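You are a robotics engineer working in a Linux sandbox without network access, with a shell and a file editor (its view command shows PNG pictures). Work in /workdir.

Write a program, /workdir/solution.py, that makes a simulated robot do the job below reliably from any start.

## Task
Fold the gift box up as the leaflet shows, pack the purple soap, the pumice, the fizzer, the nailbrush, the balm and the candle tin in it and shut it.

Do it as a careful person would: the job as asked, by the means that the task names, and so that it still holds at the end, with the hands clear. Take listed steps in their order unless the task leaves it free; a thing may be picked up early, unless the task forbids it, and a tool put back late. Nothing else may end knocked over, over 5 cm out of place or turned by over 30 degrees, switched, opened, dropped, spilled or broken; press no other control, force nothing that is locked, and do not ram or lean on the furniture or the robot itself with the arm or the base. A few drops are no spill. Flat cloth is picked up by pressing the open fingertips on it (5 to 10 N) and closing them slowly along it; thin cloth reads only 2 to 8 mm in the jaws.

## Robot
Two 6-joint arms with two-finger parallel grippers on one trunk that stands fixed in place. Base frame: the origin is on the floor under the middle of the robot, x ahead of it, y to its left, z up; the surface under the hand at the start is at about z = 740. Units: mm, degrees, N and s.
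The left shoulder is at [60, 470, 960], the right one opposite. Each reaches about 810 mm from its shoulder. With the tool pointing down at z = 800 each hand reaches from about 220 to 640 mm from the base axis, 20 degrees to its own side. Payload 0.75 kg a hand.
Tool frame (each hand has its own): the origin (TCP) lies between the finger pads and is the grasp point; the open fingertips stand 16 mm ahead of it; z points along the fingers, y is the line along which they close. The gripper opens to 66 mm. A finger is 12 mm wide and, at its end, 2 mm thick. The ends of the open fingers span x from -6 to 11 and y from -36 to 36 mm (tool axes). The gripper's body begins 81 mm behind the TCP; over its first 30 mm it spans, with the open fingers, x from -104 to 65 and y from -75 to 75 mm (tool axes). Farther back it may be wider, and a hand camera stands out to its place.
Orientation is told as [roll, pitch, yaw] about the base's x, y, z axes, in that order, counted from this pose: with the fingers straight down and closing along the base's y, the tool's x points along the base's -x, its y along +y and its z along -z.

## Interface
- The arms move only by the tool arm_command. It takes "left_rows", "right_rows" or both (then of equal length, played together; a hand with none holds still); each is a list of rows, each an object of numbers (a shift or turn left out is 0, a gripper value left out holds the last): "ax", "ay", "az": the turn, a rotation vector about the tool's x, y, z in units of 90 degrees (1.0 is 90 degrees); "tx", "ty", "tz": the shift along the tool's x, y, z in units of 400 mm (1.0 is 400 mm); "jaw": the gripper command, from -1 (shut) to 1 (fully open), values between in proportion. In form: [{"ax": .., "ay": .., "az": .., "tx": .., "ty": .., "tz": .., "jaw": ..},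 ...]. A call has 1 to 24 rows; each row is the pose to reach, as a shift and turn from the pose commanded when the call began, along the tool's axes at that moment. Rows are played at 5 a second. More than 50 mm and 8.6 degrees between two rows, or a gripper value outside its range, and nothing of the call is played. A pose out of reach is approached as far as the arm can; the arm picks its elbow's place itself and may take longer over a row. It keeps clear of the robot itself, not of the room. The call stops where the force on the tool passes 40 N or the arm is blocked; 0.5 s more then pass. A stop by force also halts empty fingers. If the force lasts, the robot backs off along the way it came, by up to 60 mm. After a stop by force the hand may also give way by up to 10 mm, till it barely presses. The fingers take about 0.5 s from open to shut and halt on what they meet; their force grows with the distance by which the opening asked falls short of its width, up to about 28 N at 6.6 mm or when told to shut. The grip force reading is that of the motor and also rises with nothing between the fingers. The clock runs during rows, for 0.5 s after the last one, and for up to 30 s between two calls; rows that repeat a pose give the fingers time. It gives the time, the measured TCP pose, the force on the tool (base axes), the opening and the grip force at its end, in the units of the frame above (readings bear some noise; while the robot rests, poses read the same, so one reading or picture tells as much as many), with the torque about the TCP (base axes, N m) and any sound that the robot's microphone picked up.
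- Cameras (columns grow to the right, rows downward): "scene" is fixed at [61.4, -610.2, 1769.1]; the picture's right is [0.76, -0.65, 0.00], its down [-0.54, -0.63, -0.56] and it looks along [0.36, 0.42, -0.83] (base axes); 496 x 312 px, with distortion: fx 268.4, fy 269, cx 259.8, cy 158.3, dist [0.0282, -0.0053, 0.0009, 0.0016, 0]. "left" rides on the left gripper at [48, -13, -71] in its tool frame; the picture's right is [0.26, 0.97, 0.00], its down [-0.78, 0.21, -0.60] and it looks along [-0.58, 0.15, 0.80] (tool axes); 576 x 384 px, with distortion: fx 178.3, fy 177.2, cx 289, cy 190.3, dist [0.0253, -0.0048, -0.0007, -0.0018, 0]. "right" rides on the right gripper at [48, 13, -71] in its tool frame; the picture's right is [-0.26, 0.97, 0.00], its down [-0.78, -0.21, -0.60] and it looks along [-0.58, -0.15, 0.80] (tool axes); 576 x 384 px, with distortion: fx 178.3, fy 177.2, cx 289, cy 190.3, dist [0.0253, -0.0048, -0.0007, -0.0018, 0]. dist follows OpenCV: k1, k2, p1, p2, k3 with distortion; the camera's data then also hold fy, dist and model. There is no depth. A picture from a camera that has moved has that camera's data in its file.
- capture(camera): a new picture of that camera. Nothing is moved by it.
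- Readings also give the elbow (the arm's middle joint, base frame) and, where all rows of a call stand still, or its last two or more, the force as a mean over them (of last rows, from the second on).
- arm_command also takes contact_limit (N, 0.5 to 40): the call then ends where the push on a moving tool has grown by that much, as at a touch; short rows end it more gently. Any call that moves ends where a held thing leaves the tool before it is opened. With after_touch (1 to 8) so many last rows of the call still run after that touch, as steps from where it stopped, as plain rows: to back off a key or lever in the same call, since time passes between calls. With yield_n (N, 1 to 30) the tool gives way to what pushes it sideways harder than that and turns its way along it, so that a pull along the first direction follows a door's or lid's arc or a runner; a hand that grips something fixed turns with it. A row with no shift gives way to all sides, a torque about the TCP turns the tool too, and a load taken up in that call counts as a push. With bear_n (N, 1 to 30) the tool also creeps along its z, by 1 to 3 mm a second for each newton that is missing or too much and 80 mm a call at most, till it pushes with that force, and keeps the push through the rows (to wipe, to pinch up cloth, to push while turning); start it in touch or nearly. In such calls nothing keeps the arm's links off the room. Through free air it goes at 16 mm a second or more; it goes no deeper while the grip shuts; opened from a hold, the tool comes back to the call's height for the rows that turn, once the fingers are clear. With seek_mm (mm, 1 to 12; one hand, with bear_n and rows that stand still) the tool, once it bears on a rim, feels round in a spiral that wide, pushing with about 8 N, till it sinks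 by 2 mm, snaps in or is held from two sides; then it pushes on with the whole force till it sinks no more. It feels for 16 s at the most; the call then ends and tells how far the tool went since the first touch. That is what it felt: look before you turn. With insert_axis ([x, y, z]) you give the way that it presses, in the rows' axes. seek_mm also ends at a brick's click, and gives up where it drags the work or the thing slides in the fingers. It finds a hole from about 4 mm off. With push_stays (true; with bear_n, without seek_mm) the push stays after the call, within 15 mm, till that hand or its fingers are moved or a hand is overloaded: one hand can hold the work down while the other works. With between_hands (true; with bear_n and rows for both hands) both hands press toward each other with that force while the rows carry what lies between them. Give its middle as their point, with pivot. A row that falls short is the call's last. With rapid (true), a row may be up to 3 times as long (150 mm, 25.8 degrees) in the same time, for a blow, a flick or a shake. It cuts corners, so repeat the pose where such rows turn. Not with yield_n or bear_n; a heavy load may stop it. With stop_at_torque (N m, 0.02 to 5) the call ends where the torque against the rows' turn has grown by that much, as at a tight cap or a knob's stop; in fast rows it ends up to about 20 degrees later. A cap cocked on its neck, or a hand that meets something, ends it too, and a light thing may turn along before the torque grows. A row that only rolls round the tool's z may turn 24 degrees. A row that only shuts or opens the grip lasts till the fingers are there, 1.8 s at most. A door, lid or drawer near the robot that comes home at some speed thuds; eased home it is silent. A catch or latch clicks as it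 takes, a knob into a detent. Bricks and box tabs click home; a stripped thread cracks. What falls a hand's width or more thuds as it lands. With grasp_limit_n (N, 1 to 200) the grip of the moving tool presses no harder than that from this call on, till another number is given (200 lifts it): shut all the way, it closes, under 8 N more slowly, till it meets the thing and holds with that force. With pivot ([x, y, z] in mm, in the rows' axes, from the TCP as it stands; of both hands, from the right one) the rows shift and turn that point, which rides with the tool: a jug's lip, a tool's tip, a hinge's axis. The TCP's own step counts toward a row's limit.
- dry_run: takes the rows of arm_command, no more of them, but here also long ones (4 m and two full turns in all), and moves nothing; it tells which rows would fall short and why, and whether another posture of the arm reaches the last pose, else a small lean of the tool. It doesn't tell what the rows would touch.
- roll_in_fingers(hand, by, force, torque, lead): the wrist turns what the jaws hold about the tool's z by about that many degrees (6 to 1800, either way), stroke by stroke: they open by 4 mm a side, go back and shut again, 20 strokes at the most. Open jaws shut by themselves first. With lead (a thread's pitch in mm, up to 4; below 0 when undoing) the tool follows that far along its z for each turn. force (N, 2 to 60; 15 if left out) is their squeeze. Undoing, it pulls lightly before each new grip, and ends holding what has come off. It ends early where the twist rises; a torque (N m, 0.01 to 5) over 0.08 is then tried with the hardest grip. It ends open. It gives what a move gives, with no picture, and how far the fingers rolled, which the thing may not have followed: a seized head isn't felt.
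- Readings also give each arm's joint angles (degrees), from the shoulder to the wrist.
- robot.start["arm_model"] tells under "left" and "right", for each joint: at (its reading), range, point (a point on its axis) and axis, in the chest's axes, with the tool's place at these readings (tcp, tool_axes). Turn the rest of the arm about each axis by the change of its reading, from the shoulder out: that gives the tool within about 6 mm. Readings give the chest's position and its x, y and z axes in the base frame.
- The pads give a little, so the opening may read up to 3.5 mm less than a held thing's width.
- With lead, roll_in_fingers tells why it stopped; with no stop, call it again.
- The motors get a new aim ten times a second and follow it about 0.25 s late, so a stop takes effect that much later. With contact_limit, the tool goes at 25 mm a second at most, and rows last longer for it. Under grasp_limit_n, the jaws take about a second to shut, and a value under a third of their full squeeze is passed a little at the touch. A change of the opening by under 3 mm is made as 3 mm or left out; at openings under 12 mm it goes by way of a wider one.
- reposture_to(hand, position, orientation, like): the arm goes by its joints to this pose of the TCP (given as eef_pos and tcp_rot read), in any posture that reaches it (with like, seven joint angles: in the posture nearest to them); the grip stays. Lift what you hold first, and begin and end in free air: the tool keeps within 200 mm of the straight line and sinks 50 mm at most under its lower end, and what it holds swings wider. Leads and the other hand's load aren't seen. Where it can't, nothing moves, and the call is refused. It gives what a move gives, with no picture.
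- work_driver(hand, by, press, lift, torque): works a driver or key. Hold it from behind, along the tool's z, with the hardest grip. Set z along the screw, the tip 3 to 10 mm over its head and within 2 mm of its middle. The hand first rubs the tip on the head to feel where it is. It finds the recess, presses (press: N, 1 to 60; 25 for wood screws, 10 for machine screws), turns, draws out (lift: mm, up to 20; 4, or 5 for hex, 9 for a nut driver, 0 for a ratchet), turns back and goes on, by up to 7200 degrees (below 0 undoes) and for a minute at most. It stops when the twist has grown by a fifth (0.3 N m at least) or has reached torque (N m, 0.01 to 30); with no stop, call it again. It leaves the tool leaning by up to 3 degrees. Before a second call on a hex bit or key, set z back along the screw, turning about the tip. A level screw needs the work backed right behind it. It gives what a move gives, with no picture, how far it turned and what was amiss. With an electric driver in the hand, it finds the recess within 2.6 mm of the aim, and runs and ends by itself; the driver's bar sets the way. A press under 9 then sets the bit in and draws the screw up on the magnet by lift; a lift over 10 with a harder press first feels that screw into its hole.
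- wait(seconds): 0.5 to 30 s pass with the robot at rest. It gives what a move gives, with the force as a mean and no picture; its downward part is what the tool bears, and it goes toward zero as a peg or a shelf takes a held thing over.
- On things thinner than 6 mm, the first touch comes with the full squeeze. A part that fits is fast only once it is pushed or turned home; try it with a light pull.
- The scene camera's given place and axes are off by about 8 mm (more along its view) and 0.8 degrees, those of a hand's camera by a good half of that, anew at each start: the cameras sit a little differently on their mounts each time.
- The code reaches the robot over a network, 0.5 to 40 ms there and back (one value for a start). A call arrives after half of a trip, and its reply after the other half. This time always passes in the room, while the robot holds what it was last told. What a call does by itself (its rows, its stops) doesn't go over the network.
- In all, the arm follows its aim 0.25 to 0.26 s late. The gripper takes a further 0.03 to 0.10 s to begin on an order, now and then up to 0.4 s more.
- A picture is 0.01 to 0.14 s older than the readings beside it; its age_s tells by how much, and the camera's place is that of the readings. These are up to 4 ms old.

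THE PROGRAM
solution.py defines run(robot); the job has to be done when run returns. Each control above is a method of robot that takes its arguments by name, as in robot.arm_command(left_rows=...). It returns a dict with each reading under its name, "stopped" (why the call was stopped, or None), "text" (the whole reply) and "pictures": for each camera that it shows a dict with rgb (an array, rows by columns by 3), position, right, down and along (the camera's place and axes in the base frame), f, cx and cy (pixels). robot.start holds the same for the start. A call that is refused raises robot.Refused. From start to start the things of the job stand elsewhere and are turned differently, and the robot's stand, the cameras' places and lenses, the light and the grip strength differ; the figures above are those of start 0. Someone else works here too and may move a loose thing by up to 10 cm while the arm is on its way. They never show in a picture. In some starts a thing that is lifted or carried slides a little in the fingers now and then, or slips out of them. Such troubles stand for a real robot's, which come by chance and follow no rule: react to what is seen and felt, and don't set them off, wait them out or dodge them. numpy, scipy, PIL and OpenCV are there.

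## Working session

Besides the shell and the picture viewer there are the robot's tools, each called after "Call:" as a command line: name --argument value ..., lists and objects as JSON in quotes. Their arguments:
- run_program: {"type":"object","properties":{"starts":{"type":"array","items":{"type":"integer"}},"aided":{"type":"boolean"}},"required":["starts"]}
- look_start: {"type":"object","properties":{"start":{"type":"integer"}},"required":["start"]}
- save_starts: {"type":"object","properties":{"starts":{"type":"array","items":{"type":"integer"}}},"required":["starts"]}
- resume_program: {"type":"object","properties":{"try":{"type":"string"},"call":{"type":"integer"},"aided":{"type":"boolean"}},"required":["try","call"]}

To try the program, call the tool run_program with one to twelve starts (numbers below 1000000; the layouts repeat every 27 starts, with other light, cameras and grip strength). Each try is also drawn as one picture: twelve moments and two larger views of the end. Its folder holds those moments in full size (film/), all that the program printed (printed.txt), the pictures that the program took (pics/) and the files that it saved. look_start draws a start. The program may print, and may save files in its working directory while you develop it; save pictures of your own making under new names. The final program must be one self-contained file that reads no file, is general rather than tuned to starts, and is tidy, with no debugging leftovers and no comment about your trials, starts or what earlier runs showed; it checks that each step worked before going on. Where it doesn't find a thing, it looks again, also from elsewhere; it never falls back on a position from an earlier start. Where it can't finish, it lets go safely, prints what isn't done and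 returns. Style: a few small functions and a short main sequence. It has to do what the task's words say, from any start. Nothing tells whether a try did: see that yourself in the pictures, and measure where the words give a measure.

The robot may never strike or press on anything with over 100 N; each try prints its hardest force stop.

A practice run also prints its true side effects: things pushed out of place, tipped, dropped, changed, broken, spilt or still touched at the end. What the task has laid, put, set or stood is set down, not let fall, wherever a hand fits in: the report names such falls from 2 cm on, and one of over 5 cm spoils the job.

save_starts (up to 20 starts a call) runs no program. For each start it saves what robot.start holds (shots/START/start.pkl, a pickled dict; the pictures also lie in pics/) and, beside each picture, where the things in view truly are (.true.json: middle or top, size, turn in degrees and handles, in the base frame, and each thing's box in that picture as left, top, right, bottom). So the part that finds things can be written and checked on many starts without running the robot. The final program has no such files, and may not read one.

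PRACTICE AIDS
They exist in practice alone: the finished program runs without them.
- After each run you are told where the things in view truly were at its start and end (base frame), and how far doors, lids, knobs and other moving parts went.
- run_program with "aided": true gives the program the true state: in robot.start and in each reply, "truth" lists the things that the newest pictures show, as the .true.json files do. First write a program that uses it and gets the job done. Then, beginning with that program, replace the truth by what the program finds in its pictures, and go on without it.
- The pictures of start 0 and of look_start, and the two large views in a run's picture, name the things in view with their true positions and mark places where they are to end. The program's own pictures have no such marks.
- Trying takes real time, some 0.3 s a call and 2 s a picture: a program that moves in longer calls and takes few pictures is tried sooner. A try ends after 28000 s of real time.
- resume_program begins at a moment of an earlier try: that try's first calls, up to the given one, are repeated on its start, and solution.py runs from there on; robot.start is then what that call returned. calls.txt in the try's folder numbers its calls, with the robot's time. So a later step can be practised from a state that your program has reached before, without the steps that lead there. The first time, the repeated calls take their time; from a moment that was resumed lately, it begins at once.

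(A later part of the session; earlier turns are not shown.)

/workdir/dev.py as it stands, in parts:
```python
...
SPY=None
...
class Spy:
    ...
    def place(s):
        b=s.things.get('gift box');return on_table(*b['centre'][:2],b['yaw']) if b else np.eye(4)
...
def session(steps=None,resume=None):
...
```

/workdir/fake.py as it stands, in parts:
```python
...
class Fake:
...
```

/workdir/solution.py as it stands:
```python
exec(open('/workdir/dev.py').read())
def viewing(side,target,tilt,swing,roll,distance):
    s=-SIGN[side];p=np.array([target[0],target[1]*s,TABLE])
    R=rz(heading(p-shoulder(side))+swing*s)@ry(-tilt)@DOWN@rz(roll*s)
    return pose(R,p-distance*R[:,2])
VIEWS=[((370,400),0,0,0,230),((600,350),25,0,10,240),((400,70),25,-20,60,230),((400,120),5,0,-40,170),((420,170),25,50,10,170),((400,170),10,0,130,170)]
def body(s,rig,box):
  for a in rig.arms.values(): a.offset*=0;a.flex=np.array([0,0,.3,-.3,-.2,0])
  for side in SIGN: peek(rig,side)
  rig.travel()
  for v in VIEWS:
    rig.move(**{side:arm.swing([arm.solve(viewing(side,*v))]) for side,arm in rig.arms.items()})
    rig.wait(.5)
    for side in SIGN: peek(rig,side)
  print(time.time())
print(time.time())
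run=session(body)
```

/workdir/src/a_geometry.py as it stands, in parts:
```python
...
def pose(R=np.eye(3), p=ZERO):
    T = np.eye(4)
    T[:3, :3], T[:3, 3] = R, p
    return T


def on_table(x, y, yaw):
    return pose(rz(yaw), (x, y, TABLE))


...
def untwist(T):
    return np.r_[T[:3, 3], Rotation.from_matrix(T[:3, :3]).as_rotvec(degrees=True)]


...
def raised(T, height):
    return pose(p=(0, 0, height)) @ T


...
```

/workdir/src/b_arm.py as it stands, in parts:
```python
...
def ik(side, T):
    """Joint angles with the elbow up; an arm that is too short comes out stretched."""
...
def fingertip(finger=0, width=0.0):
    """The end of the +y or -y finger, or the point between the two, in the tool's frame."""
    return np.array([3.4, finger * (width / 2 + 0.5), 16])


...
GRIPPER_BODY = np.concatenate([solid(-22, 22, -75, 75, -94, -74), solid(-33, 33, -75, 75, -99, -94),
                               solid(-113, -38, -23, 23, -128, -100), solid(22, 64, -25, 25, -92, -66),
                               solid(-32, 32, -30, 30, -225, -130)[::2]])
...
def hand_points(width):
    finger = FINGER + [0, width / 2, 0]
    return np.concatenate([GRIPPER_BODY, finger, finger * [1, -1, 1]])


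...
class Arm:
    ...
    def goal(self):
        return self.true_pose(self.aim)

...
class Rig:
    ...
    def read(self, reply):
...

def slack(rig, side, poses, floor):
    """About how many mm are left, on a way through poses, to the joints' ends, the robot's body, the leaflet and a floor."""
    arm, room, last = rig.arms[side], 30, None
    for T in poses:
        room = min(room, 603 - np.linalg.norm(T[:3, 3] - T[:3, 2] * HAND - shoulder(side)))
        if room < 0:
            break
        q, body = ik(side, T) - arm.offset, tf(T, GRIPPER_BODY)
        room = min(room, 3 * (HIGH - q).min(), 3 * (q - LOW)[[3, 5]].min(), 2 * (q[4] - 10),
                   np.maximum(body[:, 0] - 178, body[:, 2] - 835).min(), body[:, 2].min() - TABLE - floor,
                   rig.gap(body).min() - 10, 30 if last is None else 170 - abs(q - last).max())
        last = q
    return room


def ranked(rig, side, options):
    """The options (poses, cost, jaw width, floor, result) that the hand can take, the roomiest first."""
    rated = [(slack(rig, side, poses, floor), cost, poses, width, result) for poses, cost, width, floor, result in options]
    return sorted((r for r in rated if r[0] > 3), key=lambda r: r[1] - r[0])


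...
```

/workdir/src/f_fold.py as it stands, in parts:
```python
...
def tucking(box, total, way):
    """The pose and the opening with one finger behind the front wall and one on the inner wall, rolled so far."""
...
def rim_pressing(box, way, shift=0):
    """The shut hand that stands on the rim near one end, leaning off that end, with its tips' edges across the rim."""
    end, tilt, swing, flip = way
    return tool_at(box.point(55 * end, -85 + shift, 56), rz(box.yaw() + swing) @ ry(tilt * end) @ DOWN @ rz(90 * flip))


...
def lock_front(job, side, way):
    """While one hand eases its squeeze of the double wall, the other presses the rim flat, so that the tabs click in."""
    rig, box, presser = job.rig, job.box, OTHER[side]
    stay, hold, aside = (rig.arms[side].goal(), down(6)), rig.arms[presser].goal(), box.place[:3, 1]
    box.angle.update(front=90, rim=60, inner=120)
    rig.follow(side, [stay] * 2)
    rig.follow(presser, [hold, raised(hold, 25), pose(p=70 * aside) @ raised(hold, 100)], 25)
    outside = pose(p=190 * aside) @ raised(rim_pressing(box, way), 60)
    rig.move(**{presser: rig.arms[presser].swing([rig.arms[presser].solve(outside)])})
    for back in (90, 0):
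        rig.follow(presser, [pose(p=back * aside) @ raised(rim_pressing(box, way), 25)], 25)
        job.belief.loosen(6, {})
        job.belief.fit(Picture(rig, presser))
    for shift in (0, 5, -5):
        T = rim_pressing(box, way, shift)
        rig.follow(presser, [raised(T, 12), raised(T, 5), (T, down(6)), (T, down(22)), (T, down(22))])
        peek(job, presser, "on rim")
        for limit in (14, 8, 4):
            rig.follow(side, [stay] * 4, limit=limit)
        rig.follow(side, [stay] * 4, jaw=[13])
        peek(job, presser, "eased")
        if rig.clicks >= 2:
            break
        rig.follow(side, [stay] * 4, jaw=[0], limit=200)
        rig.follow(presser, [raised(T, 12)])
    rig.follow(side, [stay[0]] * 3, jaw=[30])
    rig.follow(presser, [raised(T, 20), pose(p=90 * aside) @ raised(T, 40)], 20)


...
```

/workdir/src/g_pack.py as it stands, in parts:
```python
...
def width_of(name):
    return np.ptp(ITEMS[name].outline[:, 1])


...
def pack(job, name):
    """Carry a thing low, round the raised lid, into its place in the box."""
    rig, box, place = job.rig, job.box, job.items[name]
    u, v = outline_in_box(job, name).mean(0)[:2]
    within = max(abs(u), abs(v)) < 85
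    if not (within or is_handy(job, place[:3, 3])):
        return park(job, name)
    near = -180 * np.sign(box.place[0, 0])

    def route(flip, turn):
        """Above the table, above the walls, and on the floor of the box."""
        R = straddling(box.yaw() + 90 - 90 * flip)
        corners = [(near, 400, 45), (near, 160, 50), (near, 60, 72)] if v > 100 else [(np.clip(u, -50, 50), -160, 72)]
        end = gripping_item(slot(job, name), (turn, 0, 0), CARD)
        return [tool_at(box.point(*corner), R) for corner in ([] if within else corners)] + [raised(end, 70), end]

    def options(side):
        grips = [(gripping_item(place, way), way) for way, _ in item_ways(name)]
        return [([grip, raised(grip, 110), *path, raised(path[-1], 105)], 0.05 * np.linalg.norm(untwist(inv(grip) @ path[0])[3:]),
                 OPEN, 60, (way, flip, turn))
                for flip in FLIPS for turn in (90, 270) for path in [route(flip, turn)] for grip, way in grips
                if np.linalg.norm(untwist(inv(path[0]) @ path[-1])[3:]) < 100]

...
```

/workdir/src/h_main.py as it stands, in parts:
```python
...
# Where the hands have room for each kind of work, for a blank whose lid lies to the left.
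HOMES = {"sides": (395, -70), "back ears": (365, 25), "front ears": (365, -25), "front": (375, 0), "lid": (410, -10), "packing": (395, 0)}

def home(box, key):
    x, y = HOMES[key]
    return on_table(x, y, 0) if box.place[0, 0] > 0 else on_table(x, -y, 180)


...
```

```bash
cd /workdir; cat dev.py fake.py; cat lib_dev.py; cat t10.py; cat see.py vw.py
```

```text
"""dev harness: loads src/*.py into one namespace, logs belief against truth"""
import glob,pickle,sys,time,copy,traceback,os
import numpy as np
np.set_printoptions(precision=1,suppress=True,linewidth=250)
SPY=None
def short(a):
    if isinstance(a,np.ndarray) and a.shape==(4,4): return '(%.0f,%.0f,%.0f)'%(a[0,3],a[1,3],heading(a[:3,0]))
    if isinstance(a,(float,np.floating)): return '%.2f'%a if abs(a)<1 else '%.0f'%a
    if isinstance(a,(tuple,list)): return '('+','.join(map(short,a))+')'
    return str(a)
def note(*a):
    if SPY: SPY.say(' '.join(map(short,a)))
for f in sorted(glob.glob(os.environ.get('SRC','/workdir/src')+'/*.py')): exec(compile(open(f).read(),f,'exec'))
TRUE={'front wall':'front','wall top':'rim','inner wall':'inner','back wall':'back','lid':'lid','lid flap':'flap'}
for a,m in (('left','-'),('right','+')):
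    TRUE.update({a+' side':'side'+m,a+' lid wing':'wing'+m,a+' back ear':'back ear'+m,a+' front ear':'front ear'+m})
def abbr(k): return k.replace('front ear','fe').replace('back ear','be').replace('side','s').replace('wing','w')
def dump(job):
    r=job.rig
    return pickle.dumps(dict(arms={k:a.__dict__ for k,a in r.arms.items()},rig=dict(ceiling=r.ceiling,clicks=r.clicks),box=job.box.__dict__,belief=dict(x=job.belief.x,cover=job.belief.cover),job={k:v for k,v in job.__dict__.items() if k not in('rig','box','belief')}))
def restore(job,b,table=None):
    d=pickle.loads(b)
    for k,a in d['arms'].items(): job.rig.arms[k].__dict__.update(a)
    job.rig.__dict__.update(d['rig']);job.box.__dict__.update(d['box']);job.belief.__dict__.update(d['belief']);job.__dict__.update(d['job'])
    if table: job.rig.table=Table.__new__(Table);job.rig.table.__dict__.update(table)
class Spy:
    def __init__(s,robot):
        s._r=robot;s.start=robot.start;s.Refused=getattr(robot,'Refused',Exception);s.n=0;s.marks={};s.fits=[];s.things={};s.ang={};s.fresh=set();s.trace=[];s.clock=0;s.job=None;s.npic=0;s.f=open('log.txt','w');s.last='';s.take(robot.start)
    def say(s,t): s.f.write('%4d %4.0f %s\n'%(s.n,s.clock,t));s.f.flush()
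    def take(s,r):
        if 'clock' in r: s.clock=r['clock']
        if r.get('truth'):
            s.fresh=set()
            for t in r['truth']:
                n=t['name'].replace('gift box ','');s.things[n]=t;s.fresh.add(TRUE.get(n,n))
                if n in TRUE: s.ang[TRUE[n]]=t["now"]
        for l in r.get('text','').split('\n'):
            if 'heard' in l: s.say('! '+l[:150])
    def __getattr__(s,name):
        def call(**kw):
            r=getattr(s._r,name)(**kw);s.n+=1;s.take(r)
            if 'clock' in r and s.job: s.trace.append((s.n,name,{k:np.r_[a.aim,a.bias,a.offset,a.flex] for k,a in s.job.rig.arms.items()},{k:v for k,v in r.items() if k not in('pictures','truth','text')}))
            if name=='capture':
                s.npic+=1;c=kw['camera'];r['pictures'][c]['index']=s.npic;p=r['pictures'][c]
                s.shots[s.npic]=dict(cam=c,call=s.n,shot={k:v for k,v in p.items() if k!='rgb'},ang=dict(s.ang),fresh=set(s.fresh),things=dict(s.things),state=dump(s.job))
            return r
        return call
    def place(s):
        b=s.things.get('gift box');return on_table(*b['centre'][:2],b['yaw']) if b else np.eye(4)
    def truth(s):
        b=s.things.get('gift box',{})
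        return '%s%s%s '%('' if 'gift box' in s.fresh else '?',short(s.place()),' tilt%s'%b['tilt'] if b.get('tilt') else '')+' '.join('%s=%.0f'%(abbr(k),v) for k,v in s.ang.items() if abs(v)>1.5 and k in s.fresh)
    def save(s):
        t=s.job.rig.table
        pickle.dump(dict(marks=s.marks,table=t and t.__dict__),open('states.pkl','wb'));pickle.dump(dict(shots=s.shots,fits=s.fits,trace=s.trace),open('log.pkl','wb'))
def mark(job,what):
    s=SPY;s.marks[s.n]=(what,dump(job),dict(s.ang),dict(s.things));s.last=what
    s.say('== %s | box %s %s'%(what,short(job.box.place),' '.join('%s=%.0f'%(abbr(k),v) for k,v in job.box.angle.items() if abs(v)>1.5)))
def load(arm,tip): return np.linalg.lstsq(arm.compliance(arm.q,tip),arm.aim+arm.bias-arm.q,rcond=None)[0]
def peek(job,side,tag):
    s=SPY;s.capture(camera=side);a=job.rig.arms[side];F=s.place();tip=fingertip()
    s.say('peek %s #%d %s | %s p%s e%s L%s w%.1f'%(tag,s.npic,s.truth(),side,tf(inv(F)@a.now(),tip).round(0),F[:3,:3].T@(tf(a.now(),tip)-tf(a.goal(),tip)),F[:3,:3].T@load(a,tip),a.width))
_fit=Belief.fit
def fit(B,picture,guesses=({},),fingers=False):
    s=SPY
    if not s: return _fit(B,picture,guesses,fingers)
    before=dump(s.job);ok=_fit(B,picture,guesses,fingers);i=picture.shot.get('index',0);who=sys._getframe(1).f_code.co_name
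    s.fits.append(dict(index=i,state=before,guesses=guesses,fingers=fingers,ok=ok,who=who,after=dump(s.job)))
    e=s.shots[i];b=e['things'].get('gift box');sd=np.sqrt(np.diag(B.cover));o='fit %s #%d %s %s%s %s'%(who,i,picture.arm.side[0],'ok' if ok else 'BAD',' BAFFLED'*int(B.baffled),max(B.last)[1:])
    if not fingers and b:
        T=on_table(*b['centre'][:2],b['yaw']);o+=' err%s%s%s'%(short(on_table(*(B.box.place-T)[:2,3],B.box.yaw()-b['yaw'])),'' if 'gift box' in e['fresh'] else '?',' tilt%s'%b['tilt'] if b.get('tilt') else '')
        for k in NAMES[1:]:
            d=B.box.angle[k]-e['ang'].get(k,0)
            if k in s.job.creases or (abs(d)>4 and k in e['fresh']): o+=' %s=%.0f~%.1f/%.0f%s'%(abbr(k),B.box.angle[k],sd[B.ANGLES+NAMES.index(k)-1],e['ang'].get(k,0),'' if k in e['fresh'] else '?')
    s.say(o);return ok
Belief.fit=fit
_spot=Job.spot
def spot(job,name,pictures):
    global note
    keep=note;seen=[];note=lambda *a:seen.append(a);ok=_spot(job,name,pictures);note=keep;s=SPY;t=s.things.get(name)
    s.say('spot %s %s %.2f %s #%d true %s%s%s'%(name,'ok' if ok else 'BAD',seen[-1 if ok else 0][2],short(seen[-1 if ok else 0][3]),s.npic,t and short(on_table(*t['centre'][:2],t['yaw'])),'' if name in s.fresh else '?',t and ' z%.0f tilt%s'%(t['centre'][2],t.get('tilt'))))
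    return ok
Job.spot=spot
def session(steps=None,resume=None):
    def run(robot):
        global SPY
        s=SPY=Spy(robot);s.shots={};job=s.job=Job(s);t0=time.process_time()
        if resume:
            d=pickle.load(open('/workdir/runs/%s/states.pkl'%resume[0],'rb'));s.n=resume[1];what,b,ang,things=d['marks'][s.n];restore(job,b,d['table']);s.ang={**ang,**s.ang};s.things={**things,**s.things}
            clicks=job.rig.clicks;job.rig.read(s.start);job.rig.clicks=clicks
        try:
            for step in steps or [Job.survey]+STEPS: step(job)
            print('DONE',end=' ')
        except Exception as e:
            s.say(traceback.format_exc()[-900:]);print('FAILED at',s.last,':',repr(e)[:100],end=' ')
        try: job.rig.free();job.rig.travel()
        except Exception as e: s.say(repr(e))
        print('t=%.0f cpu=%.0f'%(s.clock,time.process_time()-t0));s.save()
    return run
"""offline run of the plan on a robot that goes where it is told; perception is stubbed"""
import os,sys;os.makedirs('/tmp/fk',exist_ok=True);os.chdir('/tmp/fk');sys.path.insert(0,'/workdir')
from lib_dev import start,truth
exec(open('/workdir/dev.py').read())
class Fake:
    class Refused(Exception): pass
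    def __init__(s,n):
        s.start=dict(start(n));s.truth=truth(n);s.T={k:pose(Rotation.from_euler('xyz',s.start[k+'_tcp_rot'],degrees=True).as_matrix()@DOWN,s.start[k+'_eef_pos']) for k in SIGN};s.w={k:66 for k in SIGN};s.t=0;s.n=0;s.warned=set()
    def rep(s):
        r=dict(clock=s.t,stopped=None,text='',pictures=s.start['pictures'])
        for k,T in s.T.items():
            a=SPY.job.rig.arms[k];T=fk(k,a.aim)
            r.update({k+'_eef_pos':T[:3,3],k+'_tcp_rot':Rotation.from_matrix(T[:3,:3]@DOWN).as_euler('xyz',degrees=True),k+'_joint angles':np.insert(ik(k,T),2,0),k+'_width':s.w[k]+25*(a.jaw>5),k+'_finger_force':0,k+'_ft_force':ZERO})
        return r
    def warn(s,what,*a):
        f=sys._getframe(2);st=[]
        while f: st.append(f.f_code.co_name);f=f.f_back
        st=[x for x in st if x not in('call','move','follow','arm_command')][:2];key=(what,SPY.last,st[0])
        if key not in s.warned: s.warned.add(key);SPY.say('WARN %s %s %s %s'%(what,SPY.last,st,a))
    def arm_command(s,**kw):
        s.n+=1;T0=dict(s.T);n=max(len(kw.get(k+'_rows',[])) for k in SIGN);s.t+=n*.2+.5;job=SPY.job
        tree=cKDTree(np.concatenate([tf(job.box.panel(k),OUTLINE[1][OUTLINE[0]==i]) for i,k in enumerate(NAMES)]))
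        for i in range(n):
            for k in SIGN:
                if k+'_rows' not in kw: continue
                r=kw[k+'_rows'][i];T=T0[k]@twist(np.array([r[a] for a in('tx','ty','tz','ax','ay','az')])*np.repeat([400,90],3));d=untwist(inv(s.T[k])@T)
                if np.linalg.norm(d[:3])>50 or np.linalg.norm(d[3:])>8.6 or abs(r['jaw'])>1: s.warn('LONG ROW',k,d)
                s.T[k]=T;s.w[k]=(r['jaw']+1)*33
                P=tf(T,hand_points(s.w[k]))
                if np.maximum(P[:,0]-178,P[:,2]-835).min()<0: s.warn('ROBOT',k)
                if job.rig.gap(P).min()<5: s.warn('LEAFLET',k)
                g=tree.query(P[:len(GRIPPER_BODY)],distance_upper_bound=12)[0].min()
                if g<8 and any(w in SPY.last for w in('pack','put')): s.warn('BOX',k,round(g))
            g=cKDTree(tf(s.T['left'],hand_points(s.w['left']))).query(tf(s.T['right'],hand_points(s.w['right'])),distance_upper_bound=20)[0].min()
            if g<18: s.warn('GAP',round(g))
        return s.rep()
    def reposture_to(s,hand,position,orientation,like): s.n+=1;s.t+=1;s.T[hand]=pose(Rotation.from_euler('xyz',orientation,degrees=True).as_matrix()@DOWN,position);return s.rep()
    def wait(s,seconds): s.t+=seconds;s.n+=1;return s.rep()
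rng=np.random.default_rng(int(os.environ.get('SEED',0)))
def survey(job):
    T=SPY._r.truth
    for p in job.pictures(WIDE_VIEWS[1::-1]+WIDE_VIEWS+LOW_VIEWS): pass
    b=T['gift box'];job.box.place=on_table(*b['centre'][:2],b['yaw'])
    for i,n in enumerate(ITEMS):
        t=T.get(n,dict(centre=[300,500*(1 if i<3 else -1)],yaw=0));job.items[n]=on_table(*t['centre'][:2],0 if is_round(n) else t['yaw'])
    t=job.rig.table=Table.__new__(Table);G=grid(t.CORNER,(850,620),8);t.bare=np.ones(G.shape[:2],np.float32)
    x0=max(600,max(c[:,0].max() for c in job.box.corners())+20);L=(G[...,0]>x0)&(abs(G[...,1])<300)
    for p in job.items.values():
        if p[0,3]>x0-60: L&=G[...,1]*np.sign(p[1,3])<abs(p[1,3])-70
    t.gaps=np.minimum(cv2.distanceTransform(np.uint8(~L),cv2.DIST_L2,5)*8,120)
def review(job):
    job.rig.rise();box=job.box
    g=dict(job.guesses[-1] if len(job.guesses)<3 or job.guesses[-1].get(job.creases[0])!=115 else job.guesses[-2]);box.angle.update(g)
    if job.creases: d=rng.normal(size=3)*[7,7,2.5];box.place=on_table(*box.place[:2,3]+d[:2],box.yaw()+d[2])
    job.rig.ceiling=max(110,max(c[:,2].max() for c in box.corners())-TABLE+40);job.expect([])
def fit(B,p,guesses=({},),fingers=False):
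    if len(guesses)==3: B.box.angle['back']=17
Job.survey=survey;Job.review=review;Job.check=lambda *a:None;Job.spot=lambda *a:True;Belief.fit=fit
Picture=lambda *a:None;peek=lambda *a:None;holds=lambda *a:True
def seek(job,name): raise RuntimeError('seek '+name)
Job.seek=seek
_lock=lock_front
def lock_front(job,*a): job.rig.clicks=2;_lock(job,*a)
for n in map(int,sys.argv[1:]):
    os.makedirs('/tmp/fk/%d'%n,exist_ok=True);os.chdir('/tmp/fk/%d'%n);print(n,end=' ');session()(Fake(n));L=open('log.txt').read().split('\n')
    print('   carries:',[L[i-1].split('|')[0][13:].strip() for i,l in enumerate(L) if 'no room' in l],'parked',sum('== put' in l for l in L))
    for l in L:
        if 'WARN' in l or 'TROUBLE' in l: print('  ',l[:170])
import pickle,json,cv2,numpy as np
def start(s): return pickle.load(open(f'/workdir/shots/{s}/start.pkl','rb'))
def truth(s):
    T={}
    for c in ('scene','left','right'):
        for t in json.load(open(f'/workdir/shots/{s}/pics/000_{c}.true.json'))['things']:
            T.setdefault(t['name'],t)
    return T
def sheet(ims,cols,path,scale=1):
    h,w=ims[0].shape[:2]
    rows=(len(ims)+cols-1)//cols
    out=np.zeros((rows*h,cols*w,3),np.uint8)
    for i,im in enumerate(ims): out[i//cols*h:i//cols*h+im.shape[0],i%cols*w:i%cols*w+im.shape[1]]=im[:h,:w]
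    if scale!=1: out=cv2.resize(out,None,fx=scale,fy=scale,interpolation=cv2.INTER_CUBIC)
    cv2.imwrite(path,out[...,::-1])
from lib_dev import *
IT=['purple soap','pumice','balm','fizzer','nailbrush','candle tin']
for s in range(27):
    T=truth(s);b=T.get('gift box')
    o='%2d box %s %4.0f | '%(s,np.int32(b['centre'][:2]),b['yaw']) if b else '%2d ?'%s
    for n in IT:
        t=T.get(n);o+=('%s(%d,%d'%(n[:3],*t['centre'][:2])+(',%d) '%t['yaw'] if n in('purple soap','pumice','nailbrush') else ') ')) if t else n[:3]+'? '
    o+=' '.join('%s%s'%(k,np.int32(v.get('centre',[0]))) for k,v in T.items() if k not in IT and not k.startswith('gift box'))
    print(o)
"""offline perception harness"""
exec(open('/workdir/dev.py').read())
from lib_dev import sheet
NAMES=list(PANELS)
class Replay:
    def __init__(s,e): s.e=e
    def capture(s,camera): return dict(pictures={camera:s.e['pic']})
def offline_rig(L):
    rig=Rig.__new__(Rig);rig.arms={k:Arm(k) for k in SIGN}
    for k,a in rig.arms.items():
        c=[]
        for e in L:
            if e['cam']==k: rig.read(e['read']);c.append(untwist(inv(a.measured)@camera_pose(e['pic'])))
        a.seat=twist(np.median(c,0)) if c else np.eye(4)
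    return rig
def pic_of(rig,e):
    rig.read(e['read']);rig.robot=Replay(e);return Picture(rig,e['cam'])
def draw(p,box,text='',fingers=False):
    im=p.shot['rgb'].copy();im[p.clear<.5]=im[p.clear<.5]//2+np.uint8([0,30,0]);im=cv2.resize(im,None,fx=2,fy=2,interpolation=cv2.INTER_CUBIC)
    for E in [p.box_edges(box)]+[p.finger_edges()]*fingers:
        if len(E[0]):
            for q in p.project(E[0]): cv2.circle(im,tuple(np.int32(q*2+1)),2,(0,255,255),-1)
    im=cv2.rotate(im,cv2.ROTATE_180);cv2.putText(im,text,(5,30),0,1,(255,255,0),2);return im
def truth_place(e):
    b=e['things']['gift box'];return on_table(*b['centre'][:2],b['yaw'])
import sys,glob
from lib_dev import *
run=sorted(glob.glob('runs/*'))[-1] if sys.argv[1]=='-' else glob.glob('runs/%s*'%sys.argv[1])[0]
L=pickle.load(open(run+'/log.pkl','rb'));ix=eval(sys.argv[2]) if len(sys.argv)>2 and sys.argv[2]!='-' else range(len(L));ims=[]
for i in ix:
    e=L[i];im=e['pic']['rgb'];im=cv2.rotate(im,cv2.ROTATE_180) if e['cam']!='scene' else cv2.resize(im,(576,384))
    im=(255*(im/255.)**.8).astype(np.uint8);cv2.putText(im,'%d %s c%d %s'%(i%len(L),e['cam'],e['call'],e['tag']),(5,378),0,.6,(255,255,0),1);ims.append(im)
sheet(ims,int(sys.argv[3]) if len(sys.argv)>3 else 3,'v/a.png',float(sys.argv[4]) if len(sys.argv)>4 else 0.85)
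```

```bash
cd /workdir; python3 - <<'E'
import re
def sub(f,a,b,n=1):
    s=open(f).read();assert s.count(a)>=1,(f,a);open(f,'w').write(s.replace(a,b) if n==0 else s.replace(a,b,n))
sub('src/b_arm.py','def slack(rig, side, poses, floor):','def slack(rig, side, poses, width, floor):')
sub('src/b_arm.py','''        q, body = ik(side, T) - arm.offset, tf(T, GRIPPER_BODY)
''','''        q, hand = ik(side, T) - arm.offset, tf(T, hand_points(width))
        body = hand[:len(GRIPPER_BODY)]
''')
sub('src/b_arm.py','np.maximum(body[:, 0] - 178, body[:, 2] - 835).min()','np.maximum(hand[:, 0] - 178, hand[:, 2] - 835).min()')
sub('src/b_arm.py','slack(rig, side, poses, floor), cost','slack(rig, side, poses, width, floor), cost')
sub('src/g_pack.py','near = -180 * np.sign','near = -175 * np.sign')
sub('src/g_pack.py','[(near, 400, 45), (near, 160, 50), (near, 60, 72)]','[(0.7 * near, 420, 55), (near, 300, 74), (near, 60, 74)]')
sub('src/g_pack.py','OPEN, 60, (way, flip, turn))','width_of(name), 60, (way, flip, turn))')
sub('src/h_main.py','''HOMES = {"sides": (395, -70), "back ears": (365, 25), "front ears": (365, -25), "front": (375, 0), "lid": (410, -10), "packing": (395, 0)}''','''HOMES = {"sides": (395, -70, 0), "back ears": (365, 25, 0), "front ears": (365, -25, 0), "front": (375, 0, 0),
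         "lid": (410, -10, -3), "packing": (402, 0, -3)}''')
sub('src/h_main.py','''    x, y = HOMES[key]
    return on_table(x, y, 0) if box.place[0, 0] > 0 else on_table(x, -y, 180)''','''    x, y, yaw = HOMES[key]
    return on_table(x, y, yaw) if box.place[0, 0] > 0 else on_table(x, -y, 180 - yaw)''')
sub('src/f_fold.py','pose(p=70 * aside) @ raised(hold, 100)], 25)','pose(p=130 * aside) @ raised(hold, 100)], 25)')
sub('src/f_fold.py','outside = pose(p=190 * aside)','outside = pose(p=250 * aside)')
E
(python3 fake.py 0 1 2 3 4 5 6 7 8 9 10 11 12 13 > /tmp/f1.txt 2>&1 &  python3 fake.py 14 15 16 17 18 19 20 21 22 23 24 25 26 > /tmp/f2.txt 2>&1; wait) ; cat /tmp/f1.txt /tmp/f2.txt
```

```text
0 DONE t=1061 cpu=9
   carries: ['fold in the back ear+', 'fold up the wing-', 'pack pumice'] parked 3
    253  530 WARN GAP roll the front wall ['lock_front', 'lock_front'] (6,)
    507 1046 WARN GAP shut the lid ['shut_lid', '<lambda>'] (16,)
1 DONE t=1104 cpu=11
   carries: ['fold in the back ear+', 'fold up the wing-'] parked 5
    289  581 WARN ROBOT roll the front wall ['lock_front', 'lock_front'] ('left',)
    289  581 WARN GAP roll the front wall ['lock_front', 'lock_front'] (4,)
    487  993 WARN LEAFLET pack candle tin ['travel', 'take'] ('right',)
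    534 1088 WARN GAP shut the lid ['shut_lid', '<lambda>'] (17,)
2 FAILED at prise up a side : Trouble('could not prise up a side') t=140 cpu=4
   carries: ['prise up a side', 'prise up a side', 'prise up a side', 'prise up a side', 'prise up a side', 'prise up a side', 'prise up a side'] parked 4
     91  136 TROUBLE no hand gets there
     93  139 TROUBLE no hand gets there
     93  139 TROUBLE no hand gets there
     93  139 TROUBLE no hand gets there
     93  139 TROUBLE no hand gets there
     93  139 TROUBLE no hand gets there
     93  139 TROUBLE no hand gets there
3 DONE t=1082 cpu=10
   carries: ['fold in the back ear+'] parked 5
    287  585 WARN GAP roll the front wall ['lock_front', 'lock_front'] (4,)
    522 1066 WARN GAP shut the lid ['shut_lid', '<lambda>'] (18,)
4 DONE t=1031 cpu=9
   carries: ['fold in the back ear+'] parked 4
    269  546 WARN GAP roll the front wall ['lock_front', 'lock_front'] (6,)
    500 1016 WARN GAP shut the lid ['shut_lid', '<lambda>'] (18,)
5 DONE t=1128 cpu=11
   carries: ['fold in the back ear+', 'fold up the wing-', 'pack pumice'] parked 5
    290  583 WARN GAP roll the front wall ['lock_front', 'lock_front'] (4,)
    545 1112 WARN GAP shut the lid ['shut_lid', '<lambda>'] (17,)
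6 DONE t=1042 cpu=10
   carries: ['fold in the back ear+', 'pack pumice'] parked 4
    266  524 WARN GAP roll the front wall ['lock_front', 'lock_front'] (7,)
    511 1026 WARN GAP shut the lid ['shut_lid', '<lambda>'] (16,)
7 DONE t=1029 cpu=8
   carries: ['fold in the back ear+', 'fold up the wing-', 'pack pumice'] parked 2
    234  490 WARN GAP roll the front wall ['lock_front', 'lock_front'] (5,)
    489 1013 WARN GAP shut the lid ['shut_lid', '<lambda>'] (17,)
8 DONE t=1047 cpu=10
   carries: ['fold in the back ear+', 'pack pumice'] parked 4
    268  538 WARN GAP roll the front wall ['lock_front', 'lock_front'] (6,)
    313  625 WARN ROBOT fold up the wing- ['land', 'lever'] ('left',)
    512 1031 WARN GAP shut the lid ['shut_lid', '<lambda>'] (17,)
9 DONE t=1052 cpu=10
   carries: ['fold in the back ear-', 'pack nailbrush'] parked 4
    266  534 WARN GAP roll the front wall ['lock_front', 'lock_front'] (7,)
    300  600 WARN ROBOT fold up the wing+ ['land', 'lever'] ('right',)
    515 1036 WARN GAP shut the lid ['shut_lid', '<lambda>'] (17,)
10 DONE t=1097 cpu=10
   carries: ['fold in the back ear+', 'fold up the wing-', 'pack pumice'] parked 4
    270  552 WARN ROBOT roll the front wall ['lock_front', 'lock_front'] ('left',)
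    270  552 WARN GAP roll the front wall ['lock_front', 'lock_front'] (7,)
    526 1081 WARN GAP shut the lid ['shut_lid', '<lambda>'] (18,)
11 DONE t=1042 cpu=8
   carries: ['fold in the back ear+', 'fold up the wing-'] parked 3
    254  532 WARN ROBOT roll the front wall ['lock_front', 'lock_front'] ('left',)
    254  532 WARN GAP roll the front wall ['lock_front', 'lock_front'] (5,)
    300  626 WARN ROBOT fold up the wing- ['land', 'lever'] ('left',)
    497 1026 WARN GAP shut the lid ['shut_lid', '<lambda>'] (18,)
12 DONE t=1084 cpu=10
   carries: ['fold in the back ear+', 'roll the front wall', 'fold up the wing-'] parked 4
    524 1068 WARN GAP shut the lid ['shut_lid', '<lambda>'] (16,)
13 DONE t=1089 cpu=10
   carries: ['fold in the back ear+', 'roll the front wall', 'fold up the wing-', 'pack pumice'] parked 4
    278  559 WARN ROBOT roll the front wall ['lock_front', 'lock_front'] ('left',)
    278  559 WARN GAP roll the front wall ['lock_front', 'lock_front'] (4,)
    530 1074 WARN GAP shut the lid ['shut_lid', '<lambda>'] (17,)
14 DONE t=1102 cpu=11
   carries: ['fold in the back ear+', 'fold up the wing-', 'pack pumice'] parked 5
    287  568 WARN GAP roll the front wall ['lock_front', 'lock_front'] (6,)
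    541 1087 WARN GAP shut the lid ['shut_lid', '<lambda>'] (16,)
15 DONE t=1047 cpu=9
   carries: ['fold in the back ear+', 'fold up the wing-'] parked 3
    253  525 WARN ROBOT roll the front wall ['lock_front', 'lock_front'] ('left',)
    253  525 WARN GAP roll the front wall ['lock_front', 'lock_front'] (4,)
    499 1032 WARN GAP shut the lid ['shut_lid', '<lambda>'] (17,)
16 DONE t=1047 cpu=10
   carries: ['fold in the back ear+'] parked 4
    269  546 WARN GAP roll the front wall ['lock_front', 'lock_front'] (4,)
    504 1032 WARN GAP shut the lid ['shut_lid', '<lambda>'] (18,)
17 FAILED at prise up a side : Trouble('could not prise up a side') t=149 cpu=5
   carries: ['prise up a side', 'prise up a side', 'prise up a side', 'prise up a side', 'prise up a side', 'prise up a side', 'prise up a side'] parked 5
    107  144 TROUBLE no hand gets there
    109  147 TROUBLE no hand gets there
    109  147 TROUBLE no hand gets there
    109  147 TROUBLE no hand gets there
    109  147 TROUBLE no hand gets there
    109  147 TROUBLE no hand gets there
    109  147 TROUBLE no hand gets there
18 FAILED at put aside nailbrush : RuntimeError('seek nailbrush') t=37 cpu=1
   carries: ['put aside nailbrush'] parked 1
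     23   35 TROUBLE no hand gets there
19 FAILED at straighten the blank : Trouble('could not straighten the blank') t=156 cpu=5
   carries: ['straighten the blank', 'straighten the blank', 'straighten the blank', 'straighten the blank', 'straighten the blank', 'straighten the blank', 'straighten the blank'] parked 4
    102  151 TROUBLE no hand gets there
    104  153 TROUBLE no hand gets there
    104  153 TROUBLE no hand gets there
    104  153 TROUBLE no hand gets there
    104  153 TROUBLE no hand gets there
    104  153 TROUBLE no hand gets there
    104  153 TROUBLE no hand gets there
20 DONE t=1033 cpu=8
   carries: ['fold in the back ear+'] parked 3
    256  531 WARN GAP roll the front wall ['lock_front', 'lock_front'] (6,)
    495 1018 WARN GAP shut the lid ['shut_lid', '<lambda>'] (18,)
21 FAILED at put aside nailbrush : RuntimeError('seek nailbrush') t=36 cpu=1
   carries: ['put aside nailbrush'] parked 1
     23   34 TROUBLE no hand gets there
22 FAILED at put aside pumice : RuntimeError('seek pumice') t=61 cpu=1
   carries: ['put aside pumice'] parked 2
     39   56 TROUBLE no hand gets there
23 DONE t=1062 cpu=10
   carries: ['fold in the back ear+'] parked 5
    519 1046 WARN GAP shut the lid ['shut_lid', '<lambda>'] (18,)
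24 DONE t=1074 cpu=10
   carries: ['fold in the back ear-', 'fold up the wing+', 'pack candle tin'] parked 4
    266  531 WARN GAP roll the front wall ['lock_front', 'lock_front'] (6,)
    525 1058 WARN GAP shut the lid ['shut_lid', '<lambda>'] (17,)
25 DONE t=1109 cpu=12
   carries: ['fold in the back ear+', 'fold up the wing-', 'pack pumice'] parked 5
    288  570 WARN GAP roll the front wall ['lock_front', 'lock_front'] (5,)
    542 1094 WARN GAP shut the lid ['shut_lid', '<lambda>'] (17,)
26 FAILED at put aside pumice : RuntimeError('seek pumice') t=36 cpu=1
   carries: ['put aside pumice'] parked 1
     23   34 TROUBLE no hand gets there
```

```bash
cd /workdir; sed -i 's/while f: st.append(f.f_code.co_name);f=f.f_back/while f: st.append(f.f_code.co_name if f.f_code.co_name in("call","move","follow","arm_command") else "%s:%d"%(f.f_code.co_name,f.f_lineno));f=f.f_back/' fake.py; python3 fake.py 1 ; grep -n "roll" /tmp/fk/1/log.txt; python3 t10.py | cut -c1-220; grep -n "^def lock_front" src/f_fold.py
```

```text
1 DONE t=1119 cpu=10
   carries: ['fold in the back ear+', 'fold up the wing-', 'pack pumice'] parked 5
    288  583 WARN GAP roll the front wall ['lock_front:288', 'lock_front:63'] (6,)
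    289  585 WARN GAP roll the front wall ['lock_front:291', 'lock_front:63'] (6,)
    292  589 WARN GAP roll the front wall ['lock_front:292', 'lock_front:63'] (6,)
    293  590 WARN GAP roll the front wall ['lock_front:298', 'lock_front:63'] (7,)
    294  592 WARN GAP roll the front wall ['lock_front:299', 'lock_front:63'] (8,)
    495 1008 WARN LEAFLET pack candle tin ['travel:310', 'take:38'] ('right',)
    543 1104 WARN GAP shut the lid ['shut_lid:398', '<lambda>:117'] (16,)
    544 1106 WARN GAP shut the lid ['shut_lid:401', '<lambda>:117'] (12,)
61: 259  518 == roll the front wall | box (357,22,1) inner=20 s+=90 be+=90 fe+=90 s-=90 be-=90 fe-=90
63: 259  518 roll right (28,0,-1,17) (-1,26,0,1)
66: 288  583 WARN GAP roll the front wall ['lock_front:288', 'lock_front:63'] (6,)
67: 289  585 WARN GAP roll the front wall ['lock_front:291', 'lock_front:63'] (6,)
68: 292  589 WARN GAP roll the front wall ['lock_front:292', 'lock_front:63'] (6,)
69: 293  590 WARN GAP roll the front wall ['lock_front:298', 'lock_front:63'] (7,)
70: 294  592 WARN GAP roll the front wall ['lock_front:299', 'lock_front:63'] (8,)
 0 box [390  13]   12 | pur(550,255,81) pum(572,496,145) bal(423,543) fiz(681,-171) nai(674,-369,100) can(529,-372) 
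 1 box [373  -4]   37 | pur(493,334,136) pum(632,357,140) bal(538,241) fiz(334,-420) nai(441,-279,27) can(639,-426) 
 2 box [474 -18]    4 | pur(344,392,-41) pum(665,307,-17) bal(708,427) fiz(360,-296) nai(480,-372,-58) can(495,-525) 
 3 box [406 -24]   26 | pur(375,402,12) pum(665,451,70) bal(535,282) fiz(601,-268) nai(692,-348,19) can(532,-454) 
 4 box [451 -92]    4 | pur(583,232,117) pum(561,407,126) bal(476,361) fiz(314,-347) nai(443,-407,15) can(617,-345) 
 5 box [377 -16]   29 | pur(510,285,171) pum(414,361,137) bal(616,198) fiz(418,-518) nai(401,-311,23) can(506,-274) 
 6 box [431 -90]    8 | pur(423,447,-131) pum(649,425,123) bal(597,263) fiz(434,-394) nai(367,-473,-153) can(525,-358) 
 7 box [ 428 -164]   18 | pur(298,465,-95) pum(579,394,138) bal(571,205) fiz(444,-496) nai(625,-357,-171) can(296,-430) 
 8 box [459 -48]   27 | pur(461,441,102) pum(591,338,-29) bal(655,230) fiz(519,-495) nai(466,-408,-141) can(591,-310) 
 9 box [394 148]  150 | pur(615,486,-102) pum(519,473,-13) bal(713,289) fiz(464,-285) nai(241,-308,-153) can(337,-308) 
10 box [456 -89]    8 | pur(501,372,-156) pum(488,516,12) bal(638,374) fiz(604,-409) nai(362,-338,94) can(643,-306) 
11 box [379 -15]   14 | pur(478,469,-74) pum(694,397,35) bal(311,454) fiz? nai(495,-306,41) can(368,-520) 
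12 box [ 421 -205]    5 | pur(631,183,120) pum(346,228,-105) bal(587,279) fiz(316,-410) nai(387,-510,-133) can(580,-466) 
13 box [441  19]   15 | pur(706,400,-115) pum(445,433,-151) bal? fiz(413,-413) nai(642,-280,-46) can(546,-275) 
14 box [427 -56]    8 | pur(297,384,118) pum(411,369,-48) bal(575,379) fiz(341,-481) nai(382,-339,42) can(643,-281) 
15 box [ 419 -102]   26 | pur(576,345,173) pum(317,396,165) bal(660,416) fiz(277,-380) nai(384,-386,-103) can(520,-384) 
16 box [ 425 -152]   23 | pur(484,399,-2) pum(498,288,104) bal(684,323) fiz(677,-356) nai(473,-489,-177) can? 
17 box [491  58]  156 | pur(338,230,-40) pum(411,473,34) bal(408,327) fiz(450,-383) nai(687,-382,-55) can(556,-338) 
18 box [ 355 -141]  -26 | pur(362,283,112) pum(413,460,-154) bal(444,265) fiz(421,-385) nai(686,-296,-33) can(540,-451) 
19 box [409 -84]   40 | pur(590,319,-175) pum(409,332,27) bal(506,321) fiz(394,-422) nai(323,-370,-123) can(525,-338) 
20 box [ 364 -111]   21 | pur(547,213,-8) pum(558,330,152) bal(543,414) fiz(362,-457) nai(565,-487,-39) can(576,-360) 
21 box [377  -8]  -22 | pur(313,397,128) pum(436,478,-94) bal(648,357) fiz(411,-372) nai(730,-330,152) can(653,-510) 
22 box [478  -2]   16 | pur(373,434,21) pum(659,154,66) bal(668,279) fiz(483,-289) nai(493,-457,162) can(612,-432) 
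23 box [393 -47]   14 | pur(537,235,-164) pum(439,488,-139) bal(486,337) fiz(634,-313) nai(547,-304,4) can(662,-427) 
24 box [343  85] -173 | pur(550,518,18) pum(442,331,11) bal(592,297) fiz(288,-316) nai(541,-317,138) can? 
25 box [416  -7]   18 | pur(675,417,-86) pum(538,305,-53) bal(478,441) fiz(347,-353) nai(657,-403,-157) can(480,-314) 
26 box [421 -27] -172 | pur(391,335,-131) pum(683,271,43) bal(490,450) fiz(328,-386) nai(516,-476,-75) can(612,-482) 
273:def lock_front(job, side, way):
```

```bash
cd /workdir; sed -n 60,66p /tmp/fk/1/log.txt; cat > /tmp/dbg.py <<'E'
exec(open('/workdir/dev.py').read())
box=Box(on_table(357,22,1))
for way,press in [((28,0,-1,17),(-1,26,0,1)),((28,0,1,17),(-1,26,0,1)),((28,0,-1,17),(-1,26,0,-1)),((28,0,-1,17),(-1,38,0,1))]:
    for t in (268,270):
        A,w=tucking(box,t,way)
        for h in (0,25):
            B=raised(rim_pressing(box,press),h)
            P,Q=tf(A,hand_points(0)),tf(B,hand_points(0));d,i=cKDTree(P).query(Q);j=d.argmin()
            print(way,press,t,h,round(d.min(),1),hand_points(0)[i[j]],hand_points(0)[j],w)
E
python3 /tmp/dbg.py
```

```text
 255  510 ear front ear- right 1 w 0.0
 259  518 == roll the front wall | box (357,22,1) inner=20 s+=90 be+=90 fe+=90 s-=90 be-=90 fe-=90
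 259  518 right gap 2 room 30 18
 259  518 roll right (28,0,-1,17) (-1,26,0,1)
 259  518 right gap 14 room 16 11
 268  536 stand inner right (28,0,-1,17) level -0.1 w 0.0
 288  583 WARN GAP roll the front wall ['lock_front:288', 'lock_front:63'] (6,)
(28, 0, -1, 17) (-1, 26, 0, 1) 268 0 23.9 [ 64.  25. -79.] [ 27.  25. -38.] 10.700547265506847
(28, 0, -1, 17) (-1, 26, 0, 1) 268 25 23.0 [ 64.   12.5 -79. ] [ 18.  13. -11.] 10.700547265506847
(28, 0, -1, 17) (-1, 26, 0, 1) 270 0 24.2 [ 64. -25. -79.] [-12.8  25.  -38. ] 9.82491100483818
(28, 0, -1, 17) (-1, 26, 0, 1) 270 25 23.0 [ 64.   12.5 -79. ] [ 18.  13. -11.] 9.82491100483818
(28, 0, 1, 17) (-1, 26, 0, 1) 268 0 2.4 [ -63.   -11.5 -128. ] [ 22.   61.4 -74. ] 10.700547265506847
(28, 0, 1, 17) (-1, 26, 0, 1) 268 25 2.1 [-113.   -11.5 -128. ] [ 22.    6.8 -74. ] 10.700547265506847
(28, 0, 1, 17) (-1, 26, 0, 1) 270 0 1.0 [ -63.   -11.5 -128. ] [ 22.   61.4 -74. ] 9.82491100483818
(28, 0, 1, 17) (-1, 26, 0, 1) 270 25 0.2 [-113.    0. -128.] [ 11.    6.8 -74. ] 9.82491100483818
(28, 0, -1, 17) (-1, 26, 0, -1) 268 0 23.6 [ 64.   0. -79.] [  0.5 -25.  -38. ] 10.700547265506847
(28, 0, -1, 17) (-1, 26, 0, -1) 268 25 23.2 [ 64.   12.5 -79. ] [-14. -13. -11.] 10.700547265506847
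(28, 0, -1, 17) (-1, 26, 0, -1) 270 0 23.6 [ 64.   12.5 -79. ] [-12.8 -25.  -38. ] 9.82491100483818
(28, 0, -1, 17) (-1, 26, 0, -1) 270 25 22.9 [ 64.   12.5 -79. ] [-14. -13. -11.] 9.82491100483818
(28, 0, -1, 17) (-1, 38, 0, 1) 268 0 33.6 [ 64.   12.5 -66. ] [ 18.  13. -11.] 10.700547265506847
(28, 0, -1, 17) (-1, 38, 0, 1) 268 25 29.3 [ 64.   12.5 -79. ] [ 18.  13. -11.] 10.700547265506847
(28, 0, -1, 17) (-1, 38, 0, 1) 270 0 33.3 [ 64.   12.5 -66. ] [ 18.  13. -11.] 9.82491100483818
(28, 0, -1, 17) (-1, 38, 0, 1) 270 25 29.2 [ 64.   0. -66.] [ 8.  2. 14.] 9.82491100483818
```

```bash
cd /workdir; cat > /tmp/dbg.py <<'E'
import sys;sys.argv=['x']
exec(open('/workdir/fake.py').read())
_w=Fake.warn
def warn(s,what,*a):
    if what=='GAP' and 'roll' in SPY.last:
        A=SPY.job.rig.arms;P=SPY.job.box.place
        print(s.n,a,[(tf(inv(P)@s.T[k],fingertip()).round(),tf(inv(P)@A[k].goal(),fingertip()).round(),untwist(inv(A[k].goal())@s.T[k])[3:],round(s.w[k])) for k in SIGN])
Fake.warn=warn
os.chdir('/tmp/fk/1');session()(Fake(1))
E
python3 /tmp/dbg.py | awk 'NR%4==1' | cut -c1-330 | head -20
```

```text
289 (6,) [(array([-65., -75.,  25.]), array([-55., -85.,  56.]), array([2.6, 2.7, 0.3]), 0), (array([ 31., -87.,  21.]), array([ 28., -88.,  21.]), array([-0.1, -0.2, -0.1]), 0)]
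290 (6,) [(array([-65., -75.,  25.]), array([-55., -85.,  56.]), array([2.6, 2.7, 0.3]), 0), (array([ 31., -87.,  21.]), array([ 28., -88.,  21.]), array([-0.1, -0.2, -0.1]), 0)]
291 (6,) [(array([-65., -75.,  25.]), array([-55., -85.,  56.]), array([2.6, 2.7, 0.3]), 0), (array([ 31., -87.,  21.]), array([ 28., -88.,  21.]), array([-0.1, -0.2, -0.1]), 0)]
292 (6,) [(array([-65., -75.,  25.]), array([-55., -85.,  56.]), array([2.6, 2.7, 0.3]), 0), (array([ 31., -87.,  21.]), array([ 28., -88.,  21.]), array([-0.1, -0.2, -0.1]), 0)]
293 (6,) [(array([-65., -75.,  25.]), array([-55., -85.,  56.]), array([2.6, 2.7, 0.3]), 0), (array([ 31., -87.,  21.]), array([ 28., -88.,  21.]), array([-0.1, -0.2, -0.1]), 13)]
294 (9,) [(array([-65., -75.,  25.]), array([-55., -85.,  56.]), array([2.6, 2.7, 0.3]), 0), (array([ 41., -75.,  51.]), array([ 28., -88.,  21.]), array([-3. , -2.7,  0.1]), 30)]
```

```bash
cd /workdir; ls old; ls runs | tail -22; grep -n "rim\|press" ex.py | head -40
```

```text
dev_068.py
dev_069.py
e_fold_v1.py
e_fold_v2.py
fake_069.py
src_068
053_start0
054_start0
055_start0
056_start0
057_start0
058_start0
059_start0
060_start0
061_start0
062_start0
063_start0
064_start0
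065_start0
066_start0
067_start0
068_start0
069_start28
069_start36
069_start39
069_start45
069_start46
069_start51
2:np.set_printoptions(precision=1,suppress=True,linewidth=170)
```

```bash
cd /workdir; grep -l "click" runs/*/printed.txt runs/*/log.txt 2>/dev/null; ls runs/066_start0 runs/063_start0; grep -n -i "rim" old/e_fold_v2.py | head -20; for r in 058 059 060 061 062 063 064; do echo == $r; grep -n "click\|short" runs/${r}_start0/printed.txt | head -5 | cut -c1-200; done
```

```text
runs/061_start0/printed.txt
runs/063_start0:
calls.txt
film
film.png
log.pkl
pics
printed.txt
solution.py
states.pkl
trace.pkl

runs/066_start0:
calls.txt
film
film.png
log.pkl
pics
printed.txt
solution.py
states.pkl
trace.pkl
== 058
== 059
== 060
== 061
7:    ! 254 heard: click, click
== 062
== 063
== 064
```

```bash
cd /workdir; cat runs/061_start0/solution.py; cut -c1-260 runs/061_start0/printed.txt; cat runs/060_start0/solution.py | head -50
```

```text
exec(open('/workdir/dev.py').read())
def body(s,rig,box):
  side,way,level=s.keep['loc'];arm=rig.arms[side];o=OTHER[side];C=box.crease('front');t=fingertip()
  def show(k,who=o): peek(rig,side);tell(rig,k,who,t,box.place)
  TA=(arm.goal(),C[:3,:3]@[-3,0,-3]);look(rig,box,side)
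  rig.follow(o,[raised(rig.arms[o].goal(),15)])
  T=tool_at(box.point(-55,-84,56),ry(-38)@DOWN@rz(90))
  rig.follow(o,[raised(T,15),raised(T,5),(T,down(6))],12);show('touch')
  for f in (14,22):
    rig.follow(o,[(T,down(f))]*2);show('B%d'%f)
  s.mark('B')
  for lim in (14,8,4):
    rig.follow(side,[TA]*4,limit=lim);show('lim%d'%lim,side)
  rig.follow(side,[TA]*4,jaw=[13]);show('w13',side)
  rig.follow(o,[(T,down(27))]*2);show('B27')
  rig.follow(side,[TA]*3,jaw=[30]);show('open')
  rig.follow(o,[raised(T,15)]);show('off')
run=session(body,('060_start0',241))
245 touch [375.0, 25.0] 2.0 tilt4 be-=90 back=-2 s-=88 lid=-1 be+=90 inner=120 rim=60 front=90 s+=88 | p[-56. -82.  53.] e[-1.   1.8 -2.6] L[ 0.7 -1.6 -5.9] F11 w0.0
247 B14 [375.0, 25.0] 2.0 tilt4 be-=90 back=-2 s-=88 lid=-1 be+=90 inner=119 rim=60 front=90 s+=88 | p[-56. -82.  53.] e[-0.8  1.6 -3.1] L[  0.2  -0.3 -13.1] F21 w0.0
249 B22 [375.0, 25.0] 3.0 tilt4 be-=90 back=-2 s-=88 lid=-1 be+=90 inner=119 rim=61 front=90 s+=88 | p[-56. -83.  53.] e[-0.6  1.4 -3.2] L[ -0.1   0.2 -20.5] F29 w0.0
== MARK B call 249 t=473
251 lim14 [375.0, 24.0] 3.0 tilt3 be-=90 back=-2 s-=88 lid=-1 be+=90 inner=115 rim=64 front=90 s+=88 | p[ -2. -90.  22.] e[-9.5 10.3  0.1] L[ 0.1 -1.1 -1.7] F11 w8.5
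253 lim8 [375.0, 24.0] 3.0 tilt3 be-=90 back=-3 s-=89 lid=-1 be+=90 inner=102 rim=79 front=90 s+=89 | p[ -2. -90.  20.] e[-9.4 10.5 -1.5] L[-1.3 -2.9  1.1] F3 w8.8
    ! 254 heard: click, click
255 lim4 [375.0, 24.0] 3.0 tilt2 be-=90 back=-2 s-=89 lid=-1 be+=90 inner=98 rim=82 front=90 s+=89 | p[ -2. -90.  19.] e[-9.5 10.5 -2. ] L[-1.2 -2.8  1.5] F10 w9.5
257 w13 [375.0, 24.0] 3.0 tilt2 be-=90 back=-2 s-=89 lid=-1 be+=90 inner=96 rim=85 front=90 s+=89 | p[ -1. -92.  18.] e[-8.8  8.5 -3.8] L[-0.9 -1.9  2.4] F4 w13.6
259 B27 [375.0, 24.0] 3.0 tilt1 be-=90 back=-2 s-=89 lid=-1 be+=90 inner=92 rim=89 front=90 s+=89 | p[-55. -81.  50.] e[-0.5  2.7 -6. ] L[ -0.5   0.6 -23.6] F30 w0.0
261 open [375.0, 24.0] 3.0 tilt1 be-=90 back=-1 wing-=1 s-=89 be+=90 inner=88 rim=92 front=90 s+=89 | p[-55. -81.  49.] e[-0.5  3.1 -6.8] L[ -0.5   0.5 -23.4] F31 w0.0
263 off [375.0, 24.0] 3.0 be-=90 s-=90 be+=90 inner=88 rim=92 front=89 s+=90 | p[-54. -85.  73.] e[ 1.1 -0.7  1.7] L[ 0.7 -1.8 -0.3] F5 w0.0
exec(open('/workdir/dev.py').read())
def body(s,rig,box):
  side,way,level=s.keep['loc'];arm=rig.arms[side];o=OTHER[side];C=box.crease('front');t=fingertip()
  def show(k,who=o): peek(rig,side);tell(rig,k,who,t,box.place)
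  G=rig.arms[o].goal();rig.follow(o,[G,pose(p=(0,25,8))@G,pose(p=(0,50,30))@G,pose(p=(-30,70,80))@G],20)
  TA=raised(across(box,'front',on_arc(22,90,2),8,-3,24,-1,fingertip(-1,10)),level)
  rig.follow(side,[(TA,C[:3,:3]@[-3,0,-3])]);show('tilted',side)
  T=tool_at(box.point(-58,-87,56),ry(-38)@DOWN@rz(90))
  rig.move(**{o:rig.arms[o].swing([rig.arms[o].solve(pose(p=(-40,60,60))@T)])})
  rig.follow(o,[raised(T,25),raised(T,5),(T,down(6))],12);show('touch')
  for f in (14,22):
    rig.follow(o,[(T,down(f))]*2);show('B%d'%f)
  s.mark('B')
  for lim in (14,8,4):
    rig.follow(side,[(TA,C[:3,:3]@[-3,0,-3])]*4,limit=lim);show('lim%d'%lim,side)
  rig.follow(side,[(TA,C[:3,:3]@[-3,0,-3])]*4,jaw=[14]);show('w14',side)
  rig.follow(o,[(T,down(27))]*2);show('B27')
  rig.follow(side,[TA]*3,jaw=[30]);show('open')
  rig.follow(o,[raised(T,15)]);show('off')
run=session(body,('058_start0',235))
```

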